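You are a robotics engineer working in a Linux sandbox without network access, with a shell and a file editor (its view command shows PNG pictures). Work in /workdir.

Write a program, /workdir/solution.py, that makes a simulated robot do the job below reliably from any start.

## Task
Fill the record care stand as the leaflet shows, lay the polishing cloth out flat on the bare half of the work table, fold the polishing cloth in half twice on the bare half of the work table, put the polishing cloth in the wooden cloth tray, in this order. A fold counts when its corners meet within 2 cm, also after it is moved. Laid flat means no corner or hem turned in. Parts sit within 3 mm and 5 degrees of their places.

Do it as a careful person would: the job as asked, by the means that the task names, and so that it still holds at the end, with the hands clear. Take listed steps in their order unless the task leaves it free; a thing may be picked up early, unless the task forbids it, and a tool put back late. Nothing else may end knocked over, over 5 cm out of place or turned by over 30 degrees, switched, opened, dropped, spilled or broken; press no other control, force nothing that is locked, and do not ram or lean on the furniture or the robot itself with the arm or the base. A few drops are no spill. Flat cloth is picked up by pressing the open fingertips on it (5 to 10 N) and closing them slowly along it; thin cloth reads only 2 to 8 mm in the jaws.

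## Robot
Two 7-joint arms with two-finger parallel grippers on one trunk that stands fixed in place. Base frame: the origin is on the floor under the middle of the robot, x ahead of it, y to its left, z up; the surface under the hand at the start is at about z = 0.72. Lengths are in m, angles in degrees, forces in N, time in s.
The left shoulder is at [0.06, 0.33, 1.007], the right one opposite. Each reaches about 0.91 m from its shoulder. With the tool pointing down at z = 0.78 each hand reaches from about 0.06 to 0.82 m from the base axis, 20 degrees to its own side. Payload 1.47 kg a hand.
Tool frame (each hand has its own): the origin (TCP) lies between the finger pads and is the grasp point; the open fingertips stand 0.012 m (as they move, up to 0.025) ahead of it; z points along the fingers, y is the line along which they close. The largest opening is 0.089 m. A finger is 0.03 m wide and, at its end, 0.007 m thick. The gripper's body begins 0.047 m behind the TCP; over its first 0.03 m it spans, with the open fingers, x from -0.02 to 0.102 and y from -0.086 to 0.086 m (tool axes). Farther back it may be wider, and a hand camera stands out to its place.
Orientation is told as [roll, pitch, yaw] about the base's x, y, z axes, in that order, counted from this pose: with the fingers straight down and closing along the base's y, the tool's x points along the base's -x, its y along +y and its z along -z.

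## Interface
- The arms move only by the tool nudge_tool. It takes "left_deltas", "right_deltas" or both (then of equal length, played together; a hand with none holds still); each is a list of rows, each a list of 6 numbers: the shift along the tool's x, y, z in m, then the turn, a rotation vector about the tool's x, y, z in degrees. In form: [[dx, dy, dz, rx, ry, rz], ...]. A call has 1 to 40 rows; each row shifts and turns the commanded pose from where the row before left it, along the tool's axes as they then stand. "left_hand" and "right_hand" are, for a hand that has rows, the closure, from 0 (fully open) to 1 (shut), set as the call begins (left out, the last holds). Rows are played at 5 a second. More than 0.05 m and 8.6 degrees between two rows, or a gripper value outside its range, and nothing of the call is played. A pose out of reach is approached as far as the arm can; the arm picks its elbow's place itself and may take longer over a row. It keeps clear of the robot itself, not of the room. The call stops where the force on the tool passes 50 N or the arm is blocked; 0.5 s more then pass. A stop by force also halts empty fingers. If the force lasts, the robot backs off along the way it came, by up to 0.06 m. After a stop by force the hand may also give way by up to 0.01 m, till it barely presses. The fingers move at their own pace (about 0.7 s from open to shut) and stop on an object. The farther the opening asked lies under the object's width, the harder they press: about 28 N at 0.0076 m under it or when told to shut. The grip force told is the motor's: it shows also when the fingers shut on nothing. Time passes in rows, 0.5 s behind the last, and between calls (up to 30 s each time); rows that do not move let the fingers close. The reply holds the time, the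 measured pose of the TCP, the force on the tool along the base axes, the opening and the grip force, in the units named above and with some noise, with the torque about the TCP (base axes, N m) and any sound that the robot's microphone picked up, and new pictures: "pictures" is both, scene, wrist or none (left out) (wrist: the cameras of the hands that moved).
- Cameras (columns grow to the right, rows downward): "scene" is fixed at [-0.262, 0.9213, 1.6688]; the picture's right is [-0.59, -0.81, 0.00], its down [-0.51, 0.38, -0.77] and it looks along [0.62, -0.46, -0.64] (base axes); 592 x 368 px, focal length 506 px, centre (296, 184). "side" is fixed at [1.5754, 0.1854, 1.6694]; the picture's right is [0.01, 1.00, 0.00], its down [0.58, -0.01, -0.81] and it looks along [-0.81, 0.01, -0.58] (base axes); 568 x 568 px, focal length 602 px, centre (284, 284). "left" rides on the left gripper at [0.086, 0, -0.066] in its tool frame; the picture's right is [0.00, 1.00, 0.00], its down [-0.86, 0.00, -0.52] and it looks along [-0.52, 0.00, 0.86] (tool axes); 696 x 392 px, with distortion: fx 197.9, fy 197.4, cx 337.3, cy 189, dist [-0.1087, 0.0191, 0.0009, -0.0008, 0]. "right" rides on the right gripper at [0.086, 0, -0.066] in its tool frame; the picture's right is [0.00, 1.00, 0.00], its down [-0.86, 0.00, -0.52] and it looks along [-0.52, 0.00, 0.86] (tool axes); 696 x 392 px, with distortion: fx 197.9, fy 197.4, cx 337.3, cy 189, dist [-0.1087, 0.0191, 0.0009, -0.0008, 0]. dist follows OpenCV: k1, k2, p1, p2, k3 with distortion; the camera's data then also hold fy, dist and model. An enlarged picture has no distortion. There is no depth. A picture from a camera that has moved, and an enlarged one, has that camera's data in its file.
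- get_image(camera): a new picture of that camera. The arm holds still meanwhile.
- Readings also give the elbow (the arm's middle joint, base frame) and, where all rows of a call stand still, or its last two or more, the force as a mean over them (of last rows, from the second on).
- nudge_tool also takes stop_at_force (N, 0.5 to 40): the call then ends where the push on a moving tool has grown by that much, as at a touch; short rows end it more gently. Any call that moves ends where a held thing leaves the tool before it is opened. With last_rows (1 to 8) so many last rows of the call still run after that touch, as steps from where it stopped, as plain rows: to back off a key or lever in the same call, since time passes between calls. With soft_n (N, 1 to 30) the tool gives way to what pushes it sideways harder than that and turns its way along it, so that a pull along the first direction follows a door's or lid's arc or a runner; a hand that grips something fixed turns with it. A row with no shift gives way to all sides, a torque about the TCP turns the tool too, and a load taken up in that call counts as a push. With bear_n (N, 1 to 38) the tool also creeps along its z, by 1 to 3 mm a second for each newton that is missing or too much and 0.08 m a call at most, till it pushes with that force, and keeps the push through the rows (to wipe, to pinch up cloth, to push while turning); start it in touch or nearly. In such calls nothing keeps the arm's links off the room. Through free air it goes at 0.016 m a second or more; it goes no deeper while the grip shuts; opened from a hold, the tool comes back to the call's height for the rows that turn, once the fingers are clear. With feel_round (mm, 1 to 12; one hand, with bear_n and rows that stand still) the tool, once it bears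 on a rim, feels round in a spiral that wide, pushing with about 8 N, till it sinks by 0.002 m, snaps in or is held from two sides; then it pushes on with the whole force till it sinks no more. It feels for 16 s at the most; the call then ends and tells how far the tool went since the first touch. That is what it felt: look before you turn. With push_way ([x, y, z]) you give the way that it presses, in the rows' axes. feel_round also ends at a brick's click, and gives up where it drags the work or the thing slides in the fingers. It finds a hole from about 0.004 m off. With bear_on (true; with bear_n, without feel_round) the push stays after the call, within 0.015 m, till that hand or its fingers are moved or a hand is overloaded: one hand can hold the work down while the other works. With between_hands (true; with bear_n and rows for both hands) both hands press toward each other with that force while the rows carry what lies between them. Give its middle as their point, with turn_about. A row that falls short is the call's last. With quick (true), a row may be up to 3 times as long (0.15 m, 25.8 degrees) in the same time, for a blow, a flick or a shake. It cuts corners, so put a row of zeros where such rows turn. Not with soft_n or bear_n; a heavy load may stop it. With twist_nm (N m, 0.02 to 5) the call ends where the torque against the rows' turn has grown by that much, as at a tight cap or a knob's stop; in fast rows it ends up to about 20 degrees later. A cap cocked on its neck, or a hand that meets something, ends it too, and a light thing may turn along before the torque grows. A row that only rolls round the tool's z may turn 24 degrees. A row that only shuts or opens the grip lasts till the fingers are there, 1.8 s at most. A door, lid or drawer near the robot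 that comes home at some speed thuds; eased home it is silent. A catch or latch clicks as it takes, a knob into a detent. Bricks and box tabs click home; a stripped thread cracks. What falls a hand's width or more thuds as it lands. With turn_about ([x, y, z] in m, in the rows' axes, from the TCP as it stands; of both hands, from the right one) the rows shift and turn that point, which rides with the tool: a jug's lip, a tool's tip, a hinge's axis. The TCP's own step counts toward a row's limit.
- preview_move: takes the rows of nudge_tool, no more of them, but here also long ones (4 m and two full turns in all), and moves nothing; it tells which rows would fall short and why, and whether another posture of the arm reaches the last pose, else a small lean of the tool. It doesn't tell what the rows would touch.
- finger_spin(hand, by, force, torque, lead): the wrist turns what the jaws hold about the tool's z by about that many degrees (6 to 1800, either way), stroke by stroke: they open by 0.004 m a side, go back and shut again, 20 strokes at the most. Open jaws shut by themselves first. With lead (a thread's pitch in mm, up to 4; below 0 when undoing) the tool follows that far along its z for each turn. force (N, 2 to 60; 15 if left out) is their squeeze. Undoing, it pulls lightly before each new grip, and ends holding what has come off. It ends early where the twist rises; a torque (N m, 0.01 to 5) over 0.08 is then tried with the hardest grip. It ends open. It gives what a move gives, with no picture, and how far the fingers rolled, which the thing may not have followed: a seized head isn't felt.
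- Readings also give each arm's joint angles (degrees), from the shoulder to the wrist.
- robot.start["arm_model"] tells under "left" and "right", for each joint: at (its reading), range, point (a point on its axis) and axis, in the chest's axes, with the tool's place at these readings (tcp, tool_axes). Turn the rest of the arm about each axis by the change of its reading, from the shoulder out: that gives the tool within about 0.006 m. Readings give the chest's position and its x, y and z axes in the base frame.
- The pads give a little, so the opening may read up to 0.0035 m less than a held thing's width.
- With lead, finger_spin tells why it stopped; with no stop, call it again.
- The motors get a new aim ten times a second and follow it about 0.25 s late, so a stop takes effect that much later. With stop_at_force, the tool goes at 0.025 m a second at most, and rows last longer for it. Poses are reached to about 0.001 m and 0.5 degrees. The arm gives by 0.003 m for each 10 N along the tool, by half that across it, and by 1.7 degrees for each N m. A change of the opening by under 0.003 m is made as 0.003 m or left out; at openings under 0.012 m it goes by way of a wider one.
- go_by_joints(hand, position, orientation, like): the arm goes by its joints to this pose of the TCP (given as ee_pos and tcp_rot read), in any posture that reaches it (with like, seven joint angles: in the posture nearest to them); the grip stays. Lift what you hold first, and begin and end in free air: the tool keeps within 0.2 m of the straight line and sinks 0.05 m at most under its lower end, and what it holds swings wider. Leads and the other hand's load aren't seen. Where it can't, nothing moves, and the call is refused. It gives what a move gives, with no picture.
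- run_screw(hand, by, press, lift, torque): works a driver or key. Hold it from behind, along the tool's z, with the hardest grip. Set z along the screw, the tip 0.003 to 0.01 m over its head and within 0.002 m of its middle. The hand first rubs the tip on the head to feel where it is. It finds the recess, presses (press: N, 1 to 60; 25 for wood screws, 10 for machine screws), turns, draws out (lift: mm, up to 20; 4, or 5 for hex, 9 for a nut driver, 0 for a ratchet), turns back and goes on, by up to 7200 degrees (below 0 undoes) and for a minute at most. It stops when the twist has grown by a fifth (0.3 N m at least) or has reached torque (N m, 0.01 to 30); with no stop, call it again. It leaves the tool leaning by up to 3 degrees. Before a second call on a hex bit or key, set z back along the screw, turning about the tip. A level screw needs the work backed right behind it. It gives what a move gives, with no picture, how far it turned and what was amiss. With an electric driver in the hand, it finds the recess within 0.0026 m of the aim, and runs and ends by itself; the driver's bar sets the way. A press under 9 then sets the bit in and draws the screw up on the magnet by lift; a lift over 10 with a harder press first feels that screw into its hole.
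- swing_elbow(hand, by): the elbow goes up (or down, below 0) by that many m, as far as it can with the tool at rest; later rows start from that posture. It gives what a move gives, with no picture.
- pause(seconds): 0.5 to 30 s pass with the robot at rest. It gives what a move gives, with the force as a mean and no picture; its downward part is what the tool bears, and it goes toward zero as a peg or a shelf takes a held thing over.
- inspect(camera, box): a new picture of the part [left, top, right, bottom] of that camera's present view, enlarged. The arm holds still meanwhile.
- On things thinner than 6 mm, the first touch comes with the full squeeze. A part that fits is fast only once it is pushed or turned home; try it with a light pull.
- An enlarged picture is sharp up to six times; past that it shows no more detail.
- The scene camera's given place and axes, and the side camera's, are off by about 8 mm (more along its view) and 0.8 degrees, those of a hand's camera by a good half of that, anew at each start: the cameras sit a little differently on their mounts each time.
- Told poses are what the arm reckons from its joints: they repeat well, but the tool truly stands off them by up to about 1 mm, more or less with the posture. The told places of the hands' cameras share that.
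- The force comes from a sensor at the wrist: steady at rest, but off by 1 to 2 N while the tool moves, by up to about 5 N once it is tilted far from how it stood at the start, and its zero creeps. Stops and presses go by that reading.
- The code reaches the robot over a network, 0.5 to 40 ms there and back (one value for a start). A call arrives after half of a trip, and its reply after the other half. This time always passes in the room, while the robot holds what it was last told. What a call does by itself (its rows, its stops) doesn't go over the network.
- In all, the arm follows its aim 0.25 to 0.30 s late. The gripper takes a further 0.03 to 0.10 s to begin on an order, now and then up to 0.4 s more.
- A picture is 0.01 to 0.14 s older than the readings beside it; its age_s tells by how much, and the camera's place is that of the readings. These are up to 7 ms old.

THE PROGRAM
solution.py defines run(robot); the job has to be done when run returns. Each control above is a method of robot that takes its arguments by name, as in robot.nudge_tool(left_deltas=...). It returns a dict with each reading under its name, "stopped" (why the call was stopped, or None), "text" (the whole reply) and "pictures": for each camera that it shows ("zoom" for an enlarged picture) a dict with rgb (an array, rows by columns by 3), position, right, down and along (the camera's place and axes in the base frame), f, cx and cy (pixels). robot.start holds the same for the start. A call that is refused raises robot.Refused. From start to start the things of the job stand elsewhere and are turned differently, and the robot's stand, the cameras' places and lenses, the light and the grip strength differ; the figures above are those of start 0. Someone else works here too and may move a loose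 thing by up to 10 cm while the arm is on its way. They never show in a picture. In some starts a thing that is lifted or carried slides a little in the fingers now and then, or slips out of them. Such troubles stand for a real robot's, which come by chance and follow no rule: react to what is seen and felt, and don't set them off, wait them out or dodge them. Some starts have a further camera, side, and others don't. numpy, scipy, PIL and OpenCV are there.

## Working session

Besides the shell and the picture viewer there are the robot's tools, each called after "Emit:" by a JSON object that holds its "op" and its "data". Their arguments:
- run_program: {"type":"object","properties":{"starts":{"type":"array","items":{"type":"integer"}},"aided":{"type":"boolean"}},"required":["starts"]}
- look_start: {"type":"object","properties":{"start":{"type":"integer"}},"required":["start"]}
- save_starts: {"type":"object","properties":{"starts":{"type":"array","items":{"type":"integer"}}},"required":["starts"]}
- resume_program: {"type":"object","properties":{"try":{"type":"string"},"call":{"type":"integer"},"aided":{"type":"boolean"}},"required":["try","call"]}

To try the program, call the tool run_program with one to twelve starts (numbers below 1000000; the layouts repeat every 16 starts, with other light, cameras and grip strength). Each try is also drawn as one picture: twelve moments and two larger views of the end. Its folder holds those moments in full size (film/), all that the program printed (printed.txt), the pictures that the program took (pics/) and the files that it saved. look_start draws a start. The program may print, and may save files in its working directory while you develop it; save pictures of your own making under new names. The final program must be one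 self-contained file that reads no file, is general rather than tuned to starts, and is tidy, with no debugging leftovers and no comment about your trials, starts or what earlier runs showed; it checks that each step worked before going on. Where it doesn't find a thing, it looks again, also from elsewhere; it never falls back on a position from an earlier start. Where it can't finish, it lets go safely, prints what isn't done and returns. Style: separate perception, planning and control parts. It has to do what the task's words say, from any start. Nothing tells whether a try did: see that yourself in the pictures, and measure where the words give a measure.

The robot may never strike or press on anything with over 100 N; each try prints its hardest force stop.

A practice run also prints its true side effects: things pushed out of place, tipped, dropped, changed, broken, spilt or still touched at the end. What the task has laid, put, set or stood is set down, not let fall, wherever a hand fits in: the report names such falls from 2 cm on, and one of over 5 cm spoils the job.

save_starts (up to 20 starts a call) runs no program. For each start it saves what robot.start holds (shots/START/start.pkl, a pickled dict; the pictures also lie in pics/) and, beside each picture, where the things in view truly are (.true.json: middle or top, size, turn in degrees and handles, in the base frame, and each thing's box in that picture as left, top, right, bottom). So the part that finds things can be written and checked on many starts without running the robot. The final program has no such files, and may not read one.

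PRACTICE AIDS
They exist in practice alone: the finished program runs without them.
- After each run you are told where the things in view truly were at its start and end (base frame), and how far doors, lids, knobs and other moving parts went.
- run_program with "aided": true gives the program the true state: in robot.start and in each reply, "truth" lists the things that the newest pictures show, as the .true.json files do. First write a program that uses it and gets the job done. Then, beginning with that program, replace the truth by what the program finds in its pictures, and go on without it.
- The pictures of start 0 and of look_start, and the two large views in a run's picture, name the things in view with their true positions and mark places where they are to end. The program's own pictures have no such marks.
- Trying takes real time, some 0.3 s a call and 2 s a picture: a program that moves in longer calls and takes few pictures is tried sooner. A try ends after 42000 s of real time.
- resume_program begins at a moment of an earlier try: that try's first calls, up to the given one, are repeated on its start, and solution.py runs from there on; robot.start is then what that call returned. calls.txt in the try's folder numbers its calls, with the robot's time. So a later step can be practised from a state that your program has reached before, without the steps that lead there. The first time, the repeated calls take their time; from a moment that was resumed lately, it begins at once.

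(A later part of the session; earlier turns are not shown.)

View /workdir/v/a.png

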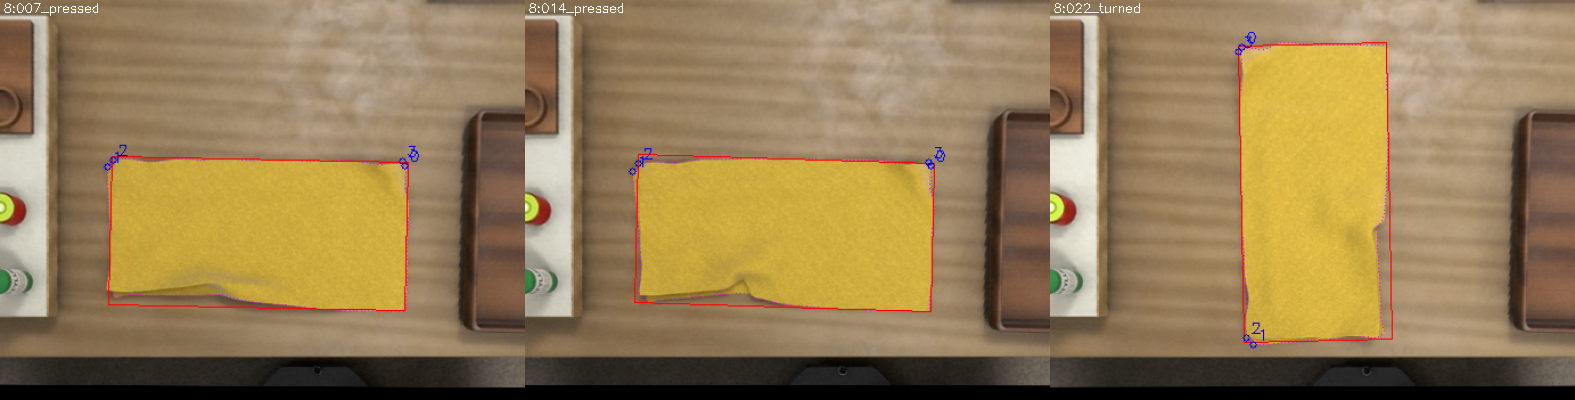

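```bash
cd /workdir && wc -l src/*.py && cat src/a_head.py src/f_cloth.py src/i_cloth.py
```

```text
   14 src/a_head.py
  204 src/b_geometry.py
  121 src/b_things.py
  334 src/c_edges.py
  116 src/d_cloth.py
  128 src/e_plan.py
  129 src/f_cloth.py
  100 src/g_control.py
  300 src/h_stand.py
  303 src/i_cloth.py
    5 src/z_run.py
 1754 total
"""Fill the record care stand, then lay the polishing cloth flat, fold it twice and put it in its tray.

The file has five parts: geometry, what is known of the things, perception, planning and control,
followed by the steps of the job. Lengths are in m and angles in degrees unless a comment says otherwise.
"""

import itertools
from dataclasses import dataclass

import cv2
import numpy as np
from scipy import ndimage
from scipy.spatial.transform import Rotation

# ======================================================================================
# Planning: where to pinch the cloth and how to lead it
# ======================================================================================

HALF = CLOTH_SIDE / 2
AHEAD, LEFTWARD = np.eye(3)[:2]
CORNERS = np.array([[-1, -1, 0], [1, -1, 0], [1, 1, 0], [-1, 1, 0]], float)
HEM_INSET = 0.052
SIDE_INSET = 0.028
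CREASE_OPENING = 0.066


@dataclass
class Stance:
    """How a hand stands over the bench: its yaw, counted outward, and how far its wrist leans to its camera's side."""
    yaw: float
    lean: float = 0.0

    def axes(self, side):
        return tool_axes(0, -self.lean, SIDES[side] * self.yaw)

    @property
    def rise(self):
        """How far the lean keeps the middle of the fingertips off the table."""
        return 0.015 * np.sin(np.radians(self.lean))


# Hands that work side by side close along the bench's x. To come close they turn their cameras out and lean apart.
WIDE, CLOSE = Stance(90), Stance(270, 15)


def fingertips(pose, gap=0.0):
    return pose.at + fingertip_reach(gap) * pose.axes[:, 2]


def tip_pose(side, tip, axes):
    """The pose of the tool that has its shut fingertips at tip, leaning as much as the arm needs."""
    for _ in range(2):
        axes = within_reach(side, Pose(tip - fingertip_reach(0.0) * axes[:, 2], axes)).axes
    return Pose(tip - fingertip_reach(0.0) * axes[:, 2], axes)


def pinch_pose(side, point, closing, opening, turn=100):
    """The pose that has both open fingertips level at a point, closing along a heading, or None.
    Of the two ways round, it takes the one whose wrist is turned nearest to turn."""
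    for lean in (0, *np.outer(np.arange(2, 21, 2), (-1, 1)).ravel()):
        poses = []
        for yaw in (closing - 90, closing + 90):
            axes = tool_axes(0, lean, yaw)
            tip = point + UP * 0.015 * np.sin(np.radians(abs(lean)))
            poses.append(Pose(tip - fingertip_reach(opening) * axes[:, 2], axes))
        poses = [pose for pose in poses if reachable(side, pose) and reachable(side, pose.shifted(UP * 0.05))]
        if poses:
            return min(poses, key=lambda pose: abs(wrist_turn(side, pose) - turn))
    return None


def upright(side, pose, tip):
    """Axes with the fingers straight down and as near to the pose's yaw as the wrist allows at tip."""
    turn = wrist_turn(side, pose) + SIDES[side] * wrapped(heading(pose.at - SHOULDERS[side]) - heading(tip - SHOULDERS[side]))
    return tool_axes(0, 0, yaw_for(side, tip, np.clip(turn, 15, 212)))


def side_gaps(outline, oblong, size, corner_margin=0.02):
    """For the near, right, far and left side of an oblong, how far points along it lie outside the outline."""
    corners = oblong.world(CORNERS * [*size, 0] / 2)
    gaps = []
    for a, b in zip(np.roll(corners, 1, axis=0), corners):
        gaps.append(outline.gap(np.linspace(a + corner_margin * unit(b - a), b - corner_margin * unit(b - a), 40)))
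    return np.array(gaps)


def open_hem(outline, facing):
    """A hem that lies open from corner to corner and faces about along a heading: its middle as a frame
    with x inward, and its length. None if there is no such hem."""
    corners = [point for point, _, angle in outline.spikes() if 60 < angle < 125]
    for a, b in itertools.permutations(corners, 2):
        hem, length = Pose((a + b) / 2, about_up(heading(b - a) - 90)), apart(a, b)
        if not 0.28 < length < 0.33 or abs(wrapped(heading(-hem.axes[:, 0]) - facing)) > 30:
            continue
        inside = [[x, y * (length / 2 - SIDE_INSET), 0] for x in (0.03, 0.06, 0.09) for y in (-1, 0, 1)]
        if np.abs(outline.gap(np.linspace(a, b, 30))).max() < 0.016 and outline.gap(hem.world(inside)).max() < -0.012:
            return hem, length
    return None


def paired_pinches(frame, line, length, stance=WIDE):
    """Poses for both hands that pinch across a line near its ends, or None. line is its middle, with y along it."""
    ends = sorted(line.world([[0, sign * (length / 2 - SIDE_INSET), 0] for sign in (1, -1)]), key=lambda end: -end[1])
    closing = heading(frame.carrying(line).axes[:, 0])
    poses = {side: pinch_pose(side, frame.world(end), closing, CREASE_OPENING) for side, end in zip(SIDES, ends)}
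    if stance is CLOSE:
        for side, end in zip(SIDES, ends):
            axes = about_up(closing) @ stance.axes(side)
            poses[side] = Pose(frame.world(end + UP * stance.rise) - fingertip_reach(CREASE_OPENING) * axes[:, 2], axes)
    return poses if all(poses.values()) and min(end[0] for end in ends) > 0.042 else None


def hem_pinches(frame, outline, facing):
    found = open_hem(outline, facing)
    return found and paired_pinches(frame, found[0].carrying(Pose([HEM_INSET, 0, 0])), found[1])


def is_flat(outline, square):
    sides, corners = side_gaps(outline, square, (CLOTH_SIDE, CLOTH_SIDE)), outline.gap(square.world(CORNERS * HALF))
    return sides.max() < 0.006 and sides.min() > -0.009 and corners.max() < 0.008


def spike_pinch(side, frame, point, closing, opening):
    """A pose for pinching at a point of the frame, closing as near to a heading as the arm can, or None."""
    for turn in (0, 15, -15, 30, -30, 45, -45, 60, -60, 75, -75, 90):
        pose = pinch_pose(side, frame.world(point), heading(frame.axes[:, 0]) + closing + turn, opening)
        if pose is not None:
            return pose
    return None


def side_spike(outline, held):
    """The place on the outline that is most likely at or near a corner next to the held one, and the way inward."""
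    spikes = [(point, inward, angle) for point, inward, angle in outline.spikes()
              if 0.22 < apart(point, held) < 0.35 and point[0] > 0.015]
    if spikes:
        return min(spikes, key=lambda spike: abs(apart(spike[0], held) - 0.28) + 0.0005 * spike[2])[:2]
    away = np.linalg.norm((outline.points - held)[:, :2], axis=1)
    ring = np.flatnonzero((np.abs(away - min(0.3, away.max())) < 0.003) & (outline.points[:, 0] > 0.015))
    if len(ring) == 0:
        return None
    farthest = ring[outline.points[ring, 0].argmax()]
    return outline.points[farthest], -outline.normals[farthest]
# ======================================================================================
# The job, steps 2 to 4: the cloth
# ======================================================================================

RESTING = {"left": Pose([0.34, 0.58, 1.05], tool_axes(0, 0, 80)), "right": Pose([0.36, -0.36, 1.05], tool_axes(0, 0, -50))}
BENCH_LOOKS = (([0.07, 0.0, 0.42], 0), ([0.20, 0.10, 0.33], 25), ([0.03, 0.14, 0.44], 10))
BOTH = ("left", "right")


class Bench:
    """The bare strip of table between the board and the tray, and the hands' moves over it. Places are given
    in its frame: from the middle of its near edge, x into the table, y to the left, z up from the top."""

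    def __init__(self, rig, board):
        self.rig = rig
        self.board = board
        self.frame = Pose(at_height(board.world([-0.2, -0.33, 0]), TABLE_Z), board.axes)
        self.tray = None
        self.width = 0.0
        self.holding = set()

    def survey(self):
        """Finds the table's edge and the tray, and centres the frame between the tray and the board."""
        for eye, yaw in BENCH_LOOKS:
            self.bring_camera(eye, [0.12, 0, 0], yaw)
            view = self.rig.look("left", self.frame.world([[x, y, 0] for x in (-0.08, 0.3) for y in (-0.5, 0.25)]))
            edge = find_table_edge(view, self.board)
            self.tray = edge and find_tray(view, edge)
            if self.tray:
                right, left = edge.local(self.tray.skin(0.05))[:, 1].max(), edge.local(self.board.skin(0.05))[:, 1].min()
                self.frame, self.width = edge.carrying(Pose([0, (left + right) / 2, 0])), left - right
                return
        raise Unfinished("the table's edge and the wooden cloth tray weren't found")

    # ---- looking ----

    def bring_camera(self, eye, target, yaw):
        pose = look_pose("left", self.frame.world(eye), self.frame.world(target), heading(self.frame.axes[:, 0]) + yaw)
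        self.travel({"left": pose}, 0.16, {"left": 0.0})

    def view(self, look=0):
        eye, yaw = BENCH_LOOKS[look]
        self.bring_camera(eye, [0.2, 0, 0], yaw)
        return self.rig.look("left", self.frame.world([[x, y, 0] for x in (-0.03, 0.38) for y in (-0.27, 0.27)]))

    # ---- moving ----

    def move(self, paths, *pace, **options):
        stopped = self.rig.move(paths, *pace, **options)
        if stopped:
            raise Setback(stopped)

    def tip(self, side):
        return self.frame.local(fingertips(self.rig.pose(side), self.rig.gap(side)))

    def travel(self, goals, height, gaps=None):
        """Takes hands to their goals, with the TCP at least so high over the table on the way."""
        paths = {}
        for side, goal in goals.items():
            ends = [within_reach(side, Pose(at_height(pose.at, max(pose.at[2], TABLE_Z + height)), pose.axes))
                    for pose in (self.rig.pose(side), goal)]
            paths[side] = [ends[0], *between(side, *ends), goal]
        longest = max(map(len, paths.values()))
        self.move({side: [path[round(k * (len(path) - 1) / (longest - 1))] for k in range(longest)] for side, path in paths.items()},
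                  0.22, gaps, 1)

    def rest(self, *sides):
        self.travel({side: RESTING[side] for side in sides}, 0.2)

    def lead(self, tracks, speed, stance=None, tilts=None, way=AHEAD, **options):
        """Leads the fingertips of each hand along its track, upright or in a stance.
        tilts are, for each point of the tracks, how far the hand leans along way, ahead of its fingertips."""
        paths, hinge = {}, self.frame.axes @ np.cross(UP, way)
        for side, track in tracks.items():
            pose, paths[side] = self.rig.pose(side), []
            for point, tilt in zip(self.frame.world(track), np.zeros(len(track)) if tilts is None else tilts):
                axes = upright(side, pose, point) if stance is None else self.frame.axes @ stance.axes(side)
                paths[side].append(tip_pose(side, point, turned(np.radians(tilt) * hinge) @ axes))
        return self.rig.move(paths, speed, **options)

    def touch(self, poses, gap, force, clear=0.003):
        """Brings the fingertips down at each hand's pose till they bear on the cloth."""
        over = {side: pose.shifted(UP * 0.035) for side, pose in poses.items()}
        if len(poses) == 2:
            room = max(0.26 - apart(*(pose.at for pose in poses.values())), 0) / 2 * self.frame.axes[:, 1]
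            over = {side: pose.shifted(SIDES[side] * room) for side, pose in over.items()}
        self.travel(over, 0.09, dict.fromkeys(poses, gap))
        self.move({side: [pose.shifted(UP * 0.03), pose.shifted(UP * clear)] for side, pose in poses.items()}, 0.07, rest=1)
        for _ in range(4):
            self.rig.hold(list(poses), 2, bear_n=force)
            if all(self.rig.force(side)[2] > 0.5 * force for side in poses):
                return
        raise Setback("the fingertips don't bear on the cloth")

    def pinch(self, poses, opening, clear=0.003):
        """Presses the open fingertips on the cloth and shuts them along it."""
        self.touch(poses, opening, 7, clear)
        self.holding.update(poses)
        self.rig.hold(list(poses), 2, 0.0, bear_n=7)

    def open(self, sides, gap):
        self.rig.hold(sides, 2, gap)
        self.holding.difference_update(sides)

    def let_go(self, sides, gap=0.04, sweep=(0, 0, 0)):
        """Opens the fingers where they are, sweeps them aside and lifts them out of the cloth."""
        self.open(sides, gap)
        paths = {}
        for side in sides:
            pose = self.rig.pose(side)
            tip = fingertips(pose) + self.frame.axes @ sweep
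            paths[side] = [tip_pose(side, tip, pose.axes), tip_pose(side, tip + UP * 0.06, upright(side, pose, tip))]
        self.move(paths, 0.1, rest=0)

    def put_down(self):
        """Brings whatever the hands hold low over the strip, and lets go of it there."""
        if self.holding:
            middle = np.mean([self.tip(side) for side in self.holding], axis=0)
            track = np.array([at_height(middle, max(middle[2], 0.06)), [0.27, 0, 0.06], [0.27, 0, 0.025]])
            self.lead({side: track + (self.tip(side) - middle) * LEFTWARD for side in self.holding}, 0.12, rest=1)
            self.let_go(list(self.holding))

    def press(self, points):
        """Presses each hand's shut fingers on the cloth at its point."""
        self.touch({side: tip_pose(side, self.frame.world(point), self.frame.axes @ WIDE.axes(side)) for side, point in points.items()},
                   0.0, 4)

    def shift_cloth(self, start, goal):
        """Presses the left hand's open fingers on the cloth and slides and turns it from one pose to another."""
        turn = wrapped(heading(goal.axes[:, 0]) - heading(start.axes[:, 0]))
        shift = self.frame.world(goal.at) - self.frame.world(start.at)
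        pose = pinch_pose("left", self.frame.world(start.at), heading(self.frame.carrying(start).axes[:, 1]), 0.08, 110 - turn / 2)
        if pose is None:
            raise Setback("the cloth is out of reach")
        self.touch({"left": pose}, 0.08, 5)
        pose = self.rig.pose("left")
        self.rig.move({"left": [Pose(pose.at + shift, about_up(turn) @ pose.axes)]}, 0.07, rest=1, bear_n=5)
        self.move({"left": [within_reach("left", self.rig.pose("left").shifted(UP * 0.05))]}, 0.15, rest=0)

    def slide(self, shifts):
        """Slides the hands that press on the cloth, each by its shift, and lifts them off."""
        ends = {side: fingertips(self.rig.pose(side)) + self.frame.axes @ shift for side, shift in shifts.items()}
        self.rig.move({side: [tip_pose(side, end, self.rig.pose(side).axes)] for side, end in ends.items()}, 0.07, rest=1, bear_n=4)
        self.move({side: [within_reach(side, self.rig.pose(side).shifted(UP * 0.05))] for side in shifts}, 0.15, rest=0)


class ClothWork:
    """Lays the cloth flat, folds it twice and puts it in the tray."""

    def __init__(self, rig, bench):
        self.rig = rig
        self.bench = bench

    def observe(self, looks=(0,), height=0.0015):
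        if "right" not in self.bench.holding:
            self.bench.rest("right")
        return Outline([self.bench.view(look) for look in looks], self.bench.frame, height)

    def carry(self, tracks, speed, *posture, **options):
        """Leads the hands that hold the cloth, and makes sure that they still do."""
        stopped = self.bench.lead(tracks, speed, *posture, **options)
        if stopped:
            raise Setback(stopped)

    def carry_both(self, track, span, speed, *posture):
        """Leads both hands along a track, so far apart along the bench's y."""
        self.carry({side: np.array(track) + [0, sign * span / 2, 0] for side, sign in SIDES.items()}, speed, *posture)

    def span(self):
        return apart(self.bench.tip("left"), self.bench.tip("right"))

    def midway(self):
        return (self.bench.tip("left") + self.bench.tip("right")) / 2

    # ---- laying flat ----

    def draw_out(self, outline):
        """Lifts a heap by a corner and lays it out toward the tray in a long shape. The right hand keeps hold."""
        bench = self.bench
        pinches = [spike_pinch("right", bench.frame, point + 0.025 * inward, heading(inward) + 90, 0.03)
                   for point, inward, _ in outline.spikes() if point[0] > 0.01]
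        pinches = [pose for pose in pinches if pose is not None]
        if not pinches:
            raise Setback("no corner of the cloth is within reach")
        bench.rest("left")
        bench.pinch({"right": pinches[0]}, 0.03, 0.007)
        self.carry({"right": [bench.tip("right") + UP * 0.1, [0.14, 0.06, 0.40], [0.14, 0.08, 0.40], [0.14, 0.02, 0.34],
                              [0.15, -0.2, 0.1], [0.15, -0.31, 0.05]]}, 0.17)

    def spread_from_held(self):
        """Takes a second point of the outline with the left hand, stretches the cloth and combs it over the table's edge."""
        bench, held = self.bench, self.bench.tip("right")
        spike = side_spike(self.observe(), held)
        pose = spike and spike_pinch("left", bench.frame, spike[0] + 0.028 * unit(spike[1] + unit(at_height(held - spike[0], 0))),
                                     heading(held - spike[0]), 0.04)
        if pose is None:
            raise Setback("the cloth shows no second place to take it by")
        bench.pinch({"left": pose}, 0.04, 0.005)
        self.carry({side: [at_height(bench.tip(side), 0.08)] for side in BOTH}, 0.15)
        self.carry_both([[0.08, 0, 0.33]], self.span() - 0.01, 0.17)
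        bench.lead({side: [[0.08, sign * 0.17, 0.33]] for side, sign in SIDES.items()}, 0.05, rest=0, stop_at_force=2.5)
        self.carry_both([[-0.05, 0, 0.33], [-0.05, 0, 0.2], [0.04, 0, 0.08], [0.14, 0, 0.04], [0.29, 0, 0.03], [0.3, 0, 0.015]],
                        self.span() - 0.006, 0.17)
        bench.let_go(BOTH)

    def lay_by_far_hem(self, pinches):
        """Lifts the cloth by its far hem and combs it over the table's edge, which opens the near hem."""
        self.bench.pinch(pinches, CREASE_OPENING)
        self.carry_both([self.midway() + [-0.01, 0, 0.05], [0.05, 0, 0.25], [-0.05, 0, 0.26], [-0.05, 0, 0.15], [0.04, 0, 0.06],
                         [0.26, 0, 0.025], [0.27, 0, 0.015]], self.span() - 0.002, 0.15, WIDE)
        self.bench.let_go(BOTH)

    def lay_by_near_hem(self, pinches):
        """Lifts the cloth by its near hem and lays it down toward the robot till that hem hangs over the table's edge.
        One hand after the other lets go and presses on the far part, and then both draw the hem back over the edge."""
        bench = self.bench
        bench.pinch(pinches, CREASE_OPENING)
        span = self.span() - 0.002
        self.carry_both([self.midway() + [0.01, 0, 0.05], [0.2, 0, 0.2], [0.28, 0, 0.25], [0.315, 0, 0.25]], span, 0.15, WIDE)
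        self.carry_both([[0.31, 0, 0.232], [0.27, 0, 0.222], [0.23, 0, 0.207], [0.19, 0, 0.18], [0.08, 0, 0.06], [0.03, 0, 0.028],
                         [-0.012, 0, 0.022], [-0.014, 0, 0.008]], span, 0.12, WIDE)
        for side, sign in SIDES.items():
            bench.let_go([side], 0.03, [-0.012, 0, 0])
            bench.press({side: [0.15, sign * 0.13, 0]})
        bench.slide(dict.fromkeys(BOTH, AHEAD * 0.11))

    def pull_in(self, outline):
        """Slides cloth that hangs over the table's edge onto the table."""
        self.bench.press({"left": outline.centre + AHEAD * 0.04})
        self.bench.slide({"left": np.array([np.clip(0.33 - outline.points[:, 0].max(), 0.02, 0.08), -outline.centre[1], 0])})

    def lay_flat(self):
        """Works on the cloth till it lies flat, and returns its pose."""
        last = None
        for _ in range(self.rounds):
            try:
                outline = self.observe()
                square = fit_oblong(outline, (CLOTH_SIDE, CLOTH_SIDE))
                self.report(outline, square)
                near, far = (hem_pinches(self.bench.frame, outline, facing) for facing in (180, 0))
                if outline.points[:, 0].min() < 0.001 and last != "in":
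                    last = "in"
                    self.pull_in(outline)
                elif is_flat(outline, square):
                    return square
                elif near:
                    last = "near"
                    self.lay_by_near_hem(near)
                elif far:
                    last = "far"
                    self.lay_by_far_hem(far)
                else:
                    last = "out"
                    self.draw_out(self.observe((0, 1)))
                    self.spread_from_held()
            except Setback:
                self.bench.put_down()
        raise Unfinished("the polishing cloth doesn't lie flat")

    # ---- folding ----

    def fold(self, middle, width, stance):
        """Lifts the cloth by its middle line, so that it hangs in half, and lays it down toward the robot."""
        bench = self.bench
        pinches = paired_pinches(bench.frame, middle, width, stance)
        if not pinches:
            raise Setback("the cloth's middle line is out of reach")
        bench.pinch(pinches, CREASE_OPENING)
        self.peek('pinched')
        span, rise = self.span() - 0.001, stance.rise * UP
        self.carry_both([self.midway() + UP * 0.06, self.midway() + UP * 0.155, [0.29, 0, 0.155]], span, 0.12, stance)
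        self.peek('hang')
        self.carry_both(rise + [[0.28, 0, 0.13], [0.23, 0, 0.105], [0.14, 0, 0.02], [0.115, 0, 0.008], [0.095, 0, 0.008]], span, 0.1,
                        stance, [10, 20, 35, 40, 40], -AHEAD)
        self.peek('laid')
        bench.open(BOTH, 0.018)
        self.carry_both(rise + [[0.06, 0, 0.01], [0.06, 0, 0.06]], span, 0.1, stance, [40, 10], -AHEAD)
        self.carry_both([[0.08, 0, 0.12]], 0.28, 0.2, stance)

    def fold_again(self, strip):
        """Lifts the folded strip by its middle, and combs it over the table's edge as it lays it down."""
        bench = self.bench
        pose = pinch_pose("left", bench.frame.world(strip.world([0.012, 0, 0])), heading(bench.frame.carrying(strip).axes[:, 1]), 0.082, 20)
        if pose is None:
            raise Setback("the cloth's middle is out of reach")
        bench.pinch({"left": pose}, 0.082)
        self.carry({"left": [bench.tip("left") + UP * 0.17]}, 0.12)
        self.carry({"left": [[0.06, 0.04, 0.18]]}, 0.12, WIDE)
        self.peek('hang')
        self.carry({"left": [[-0.045, 0.04, 0.17], [-0.045, 0.04, 0.075], [0.0, 0.04, 0.035], [0.05, 0.04, 0.015], [0.15, 0.04, 0.008]]},
                   0.12, WIDE, [0, 0, 15, 35, 40])
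        self.peek('laid')
        bench.let_go(["left"], 0.025, [0.045, 0, 0.0])

    def put_away(self, packet):
        """Takes the folded cloth by the crease that faces the tray and draws it over the rim into the tray."""
        bench = self.bench
        pose = pinch_pose("right", bench.frame.world(packet.world([0, 0.022 - HALF / 2, 0])),
                          heading(bench.frame.carrying(packet).axes[:, 1]), 0.06)
        if pose is None:
            raise Setback("the folded cloth is out of reach")
        bench.rest("left")
        bench.pinch({"right": pose}, 0.06)
```

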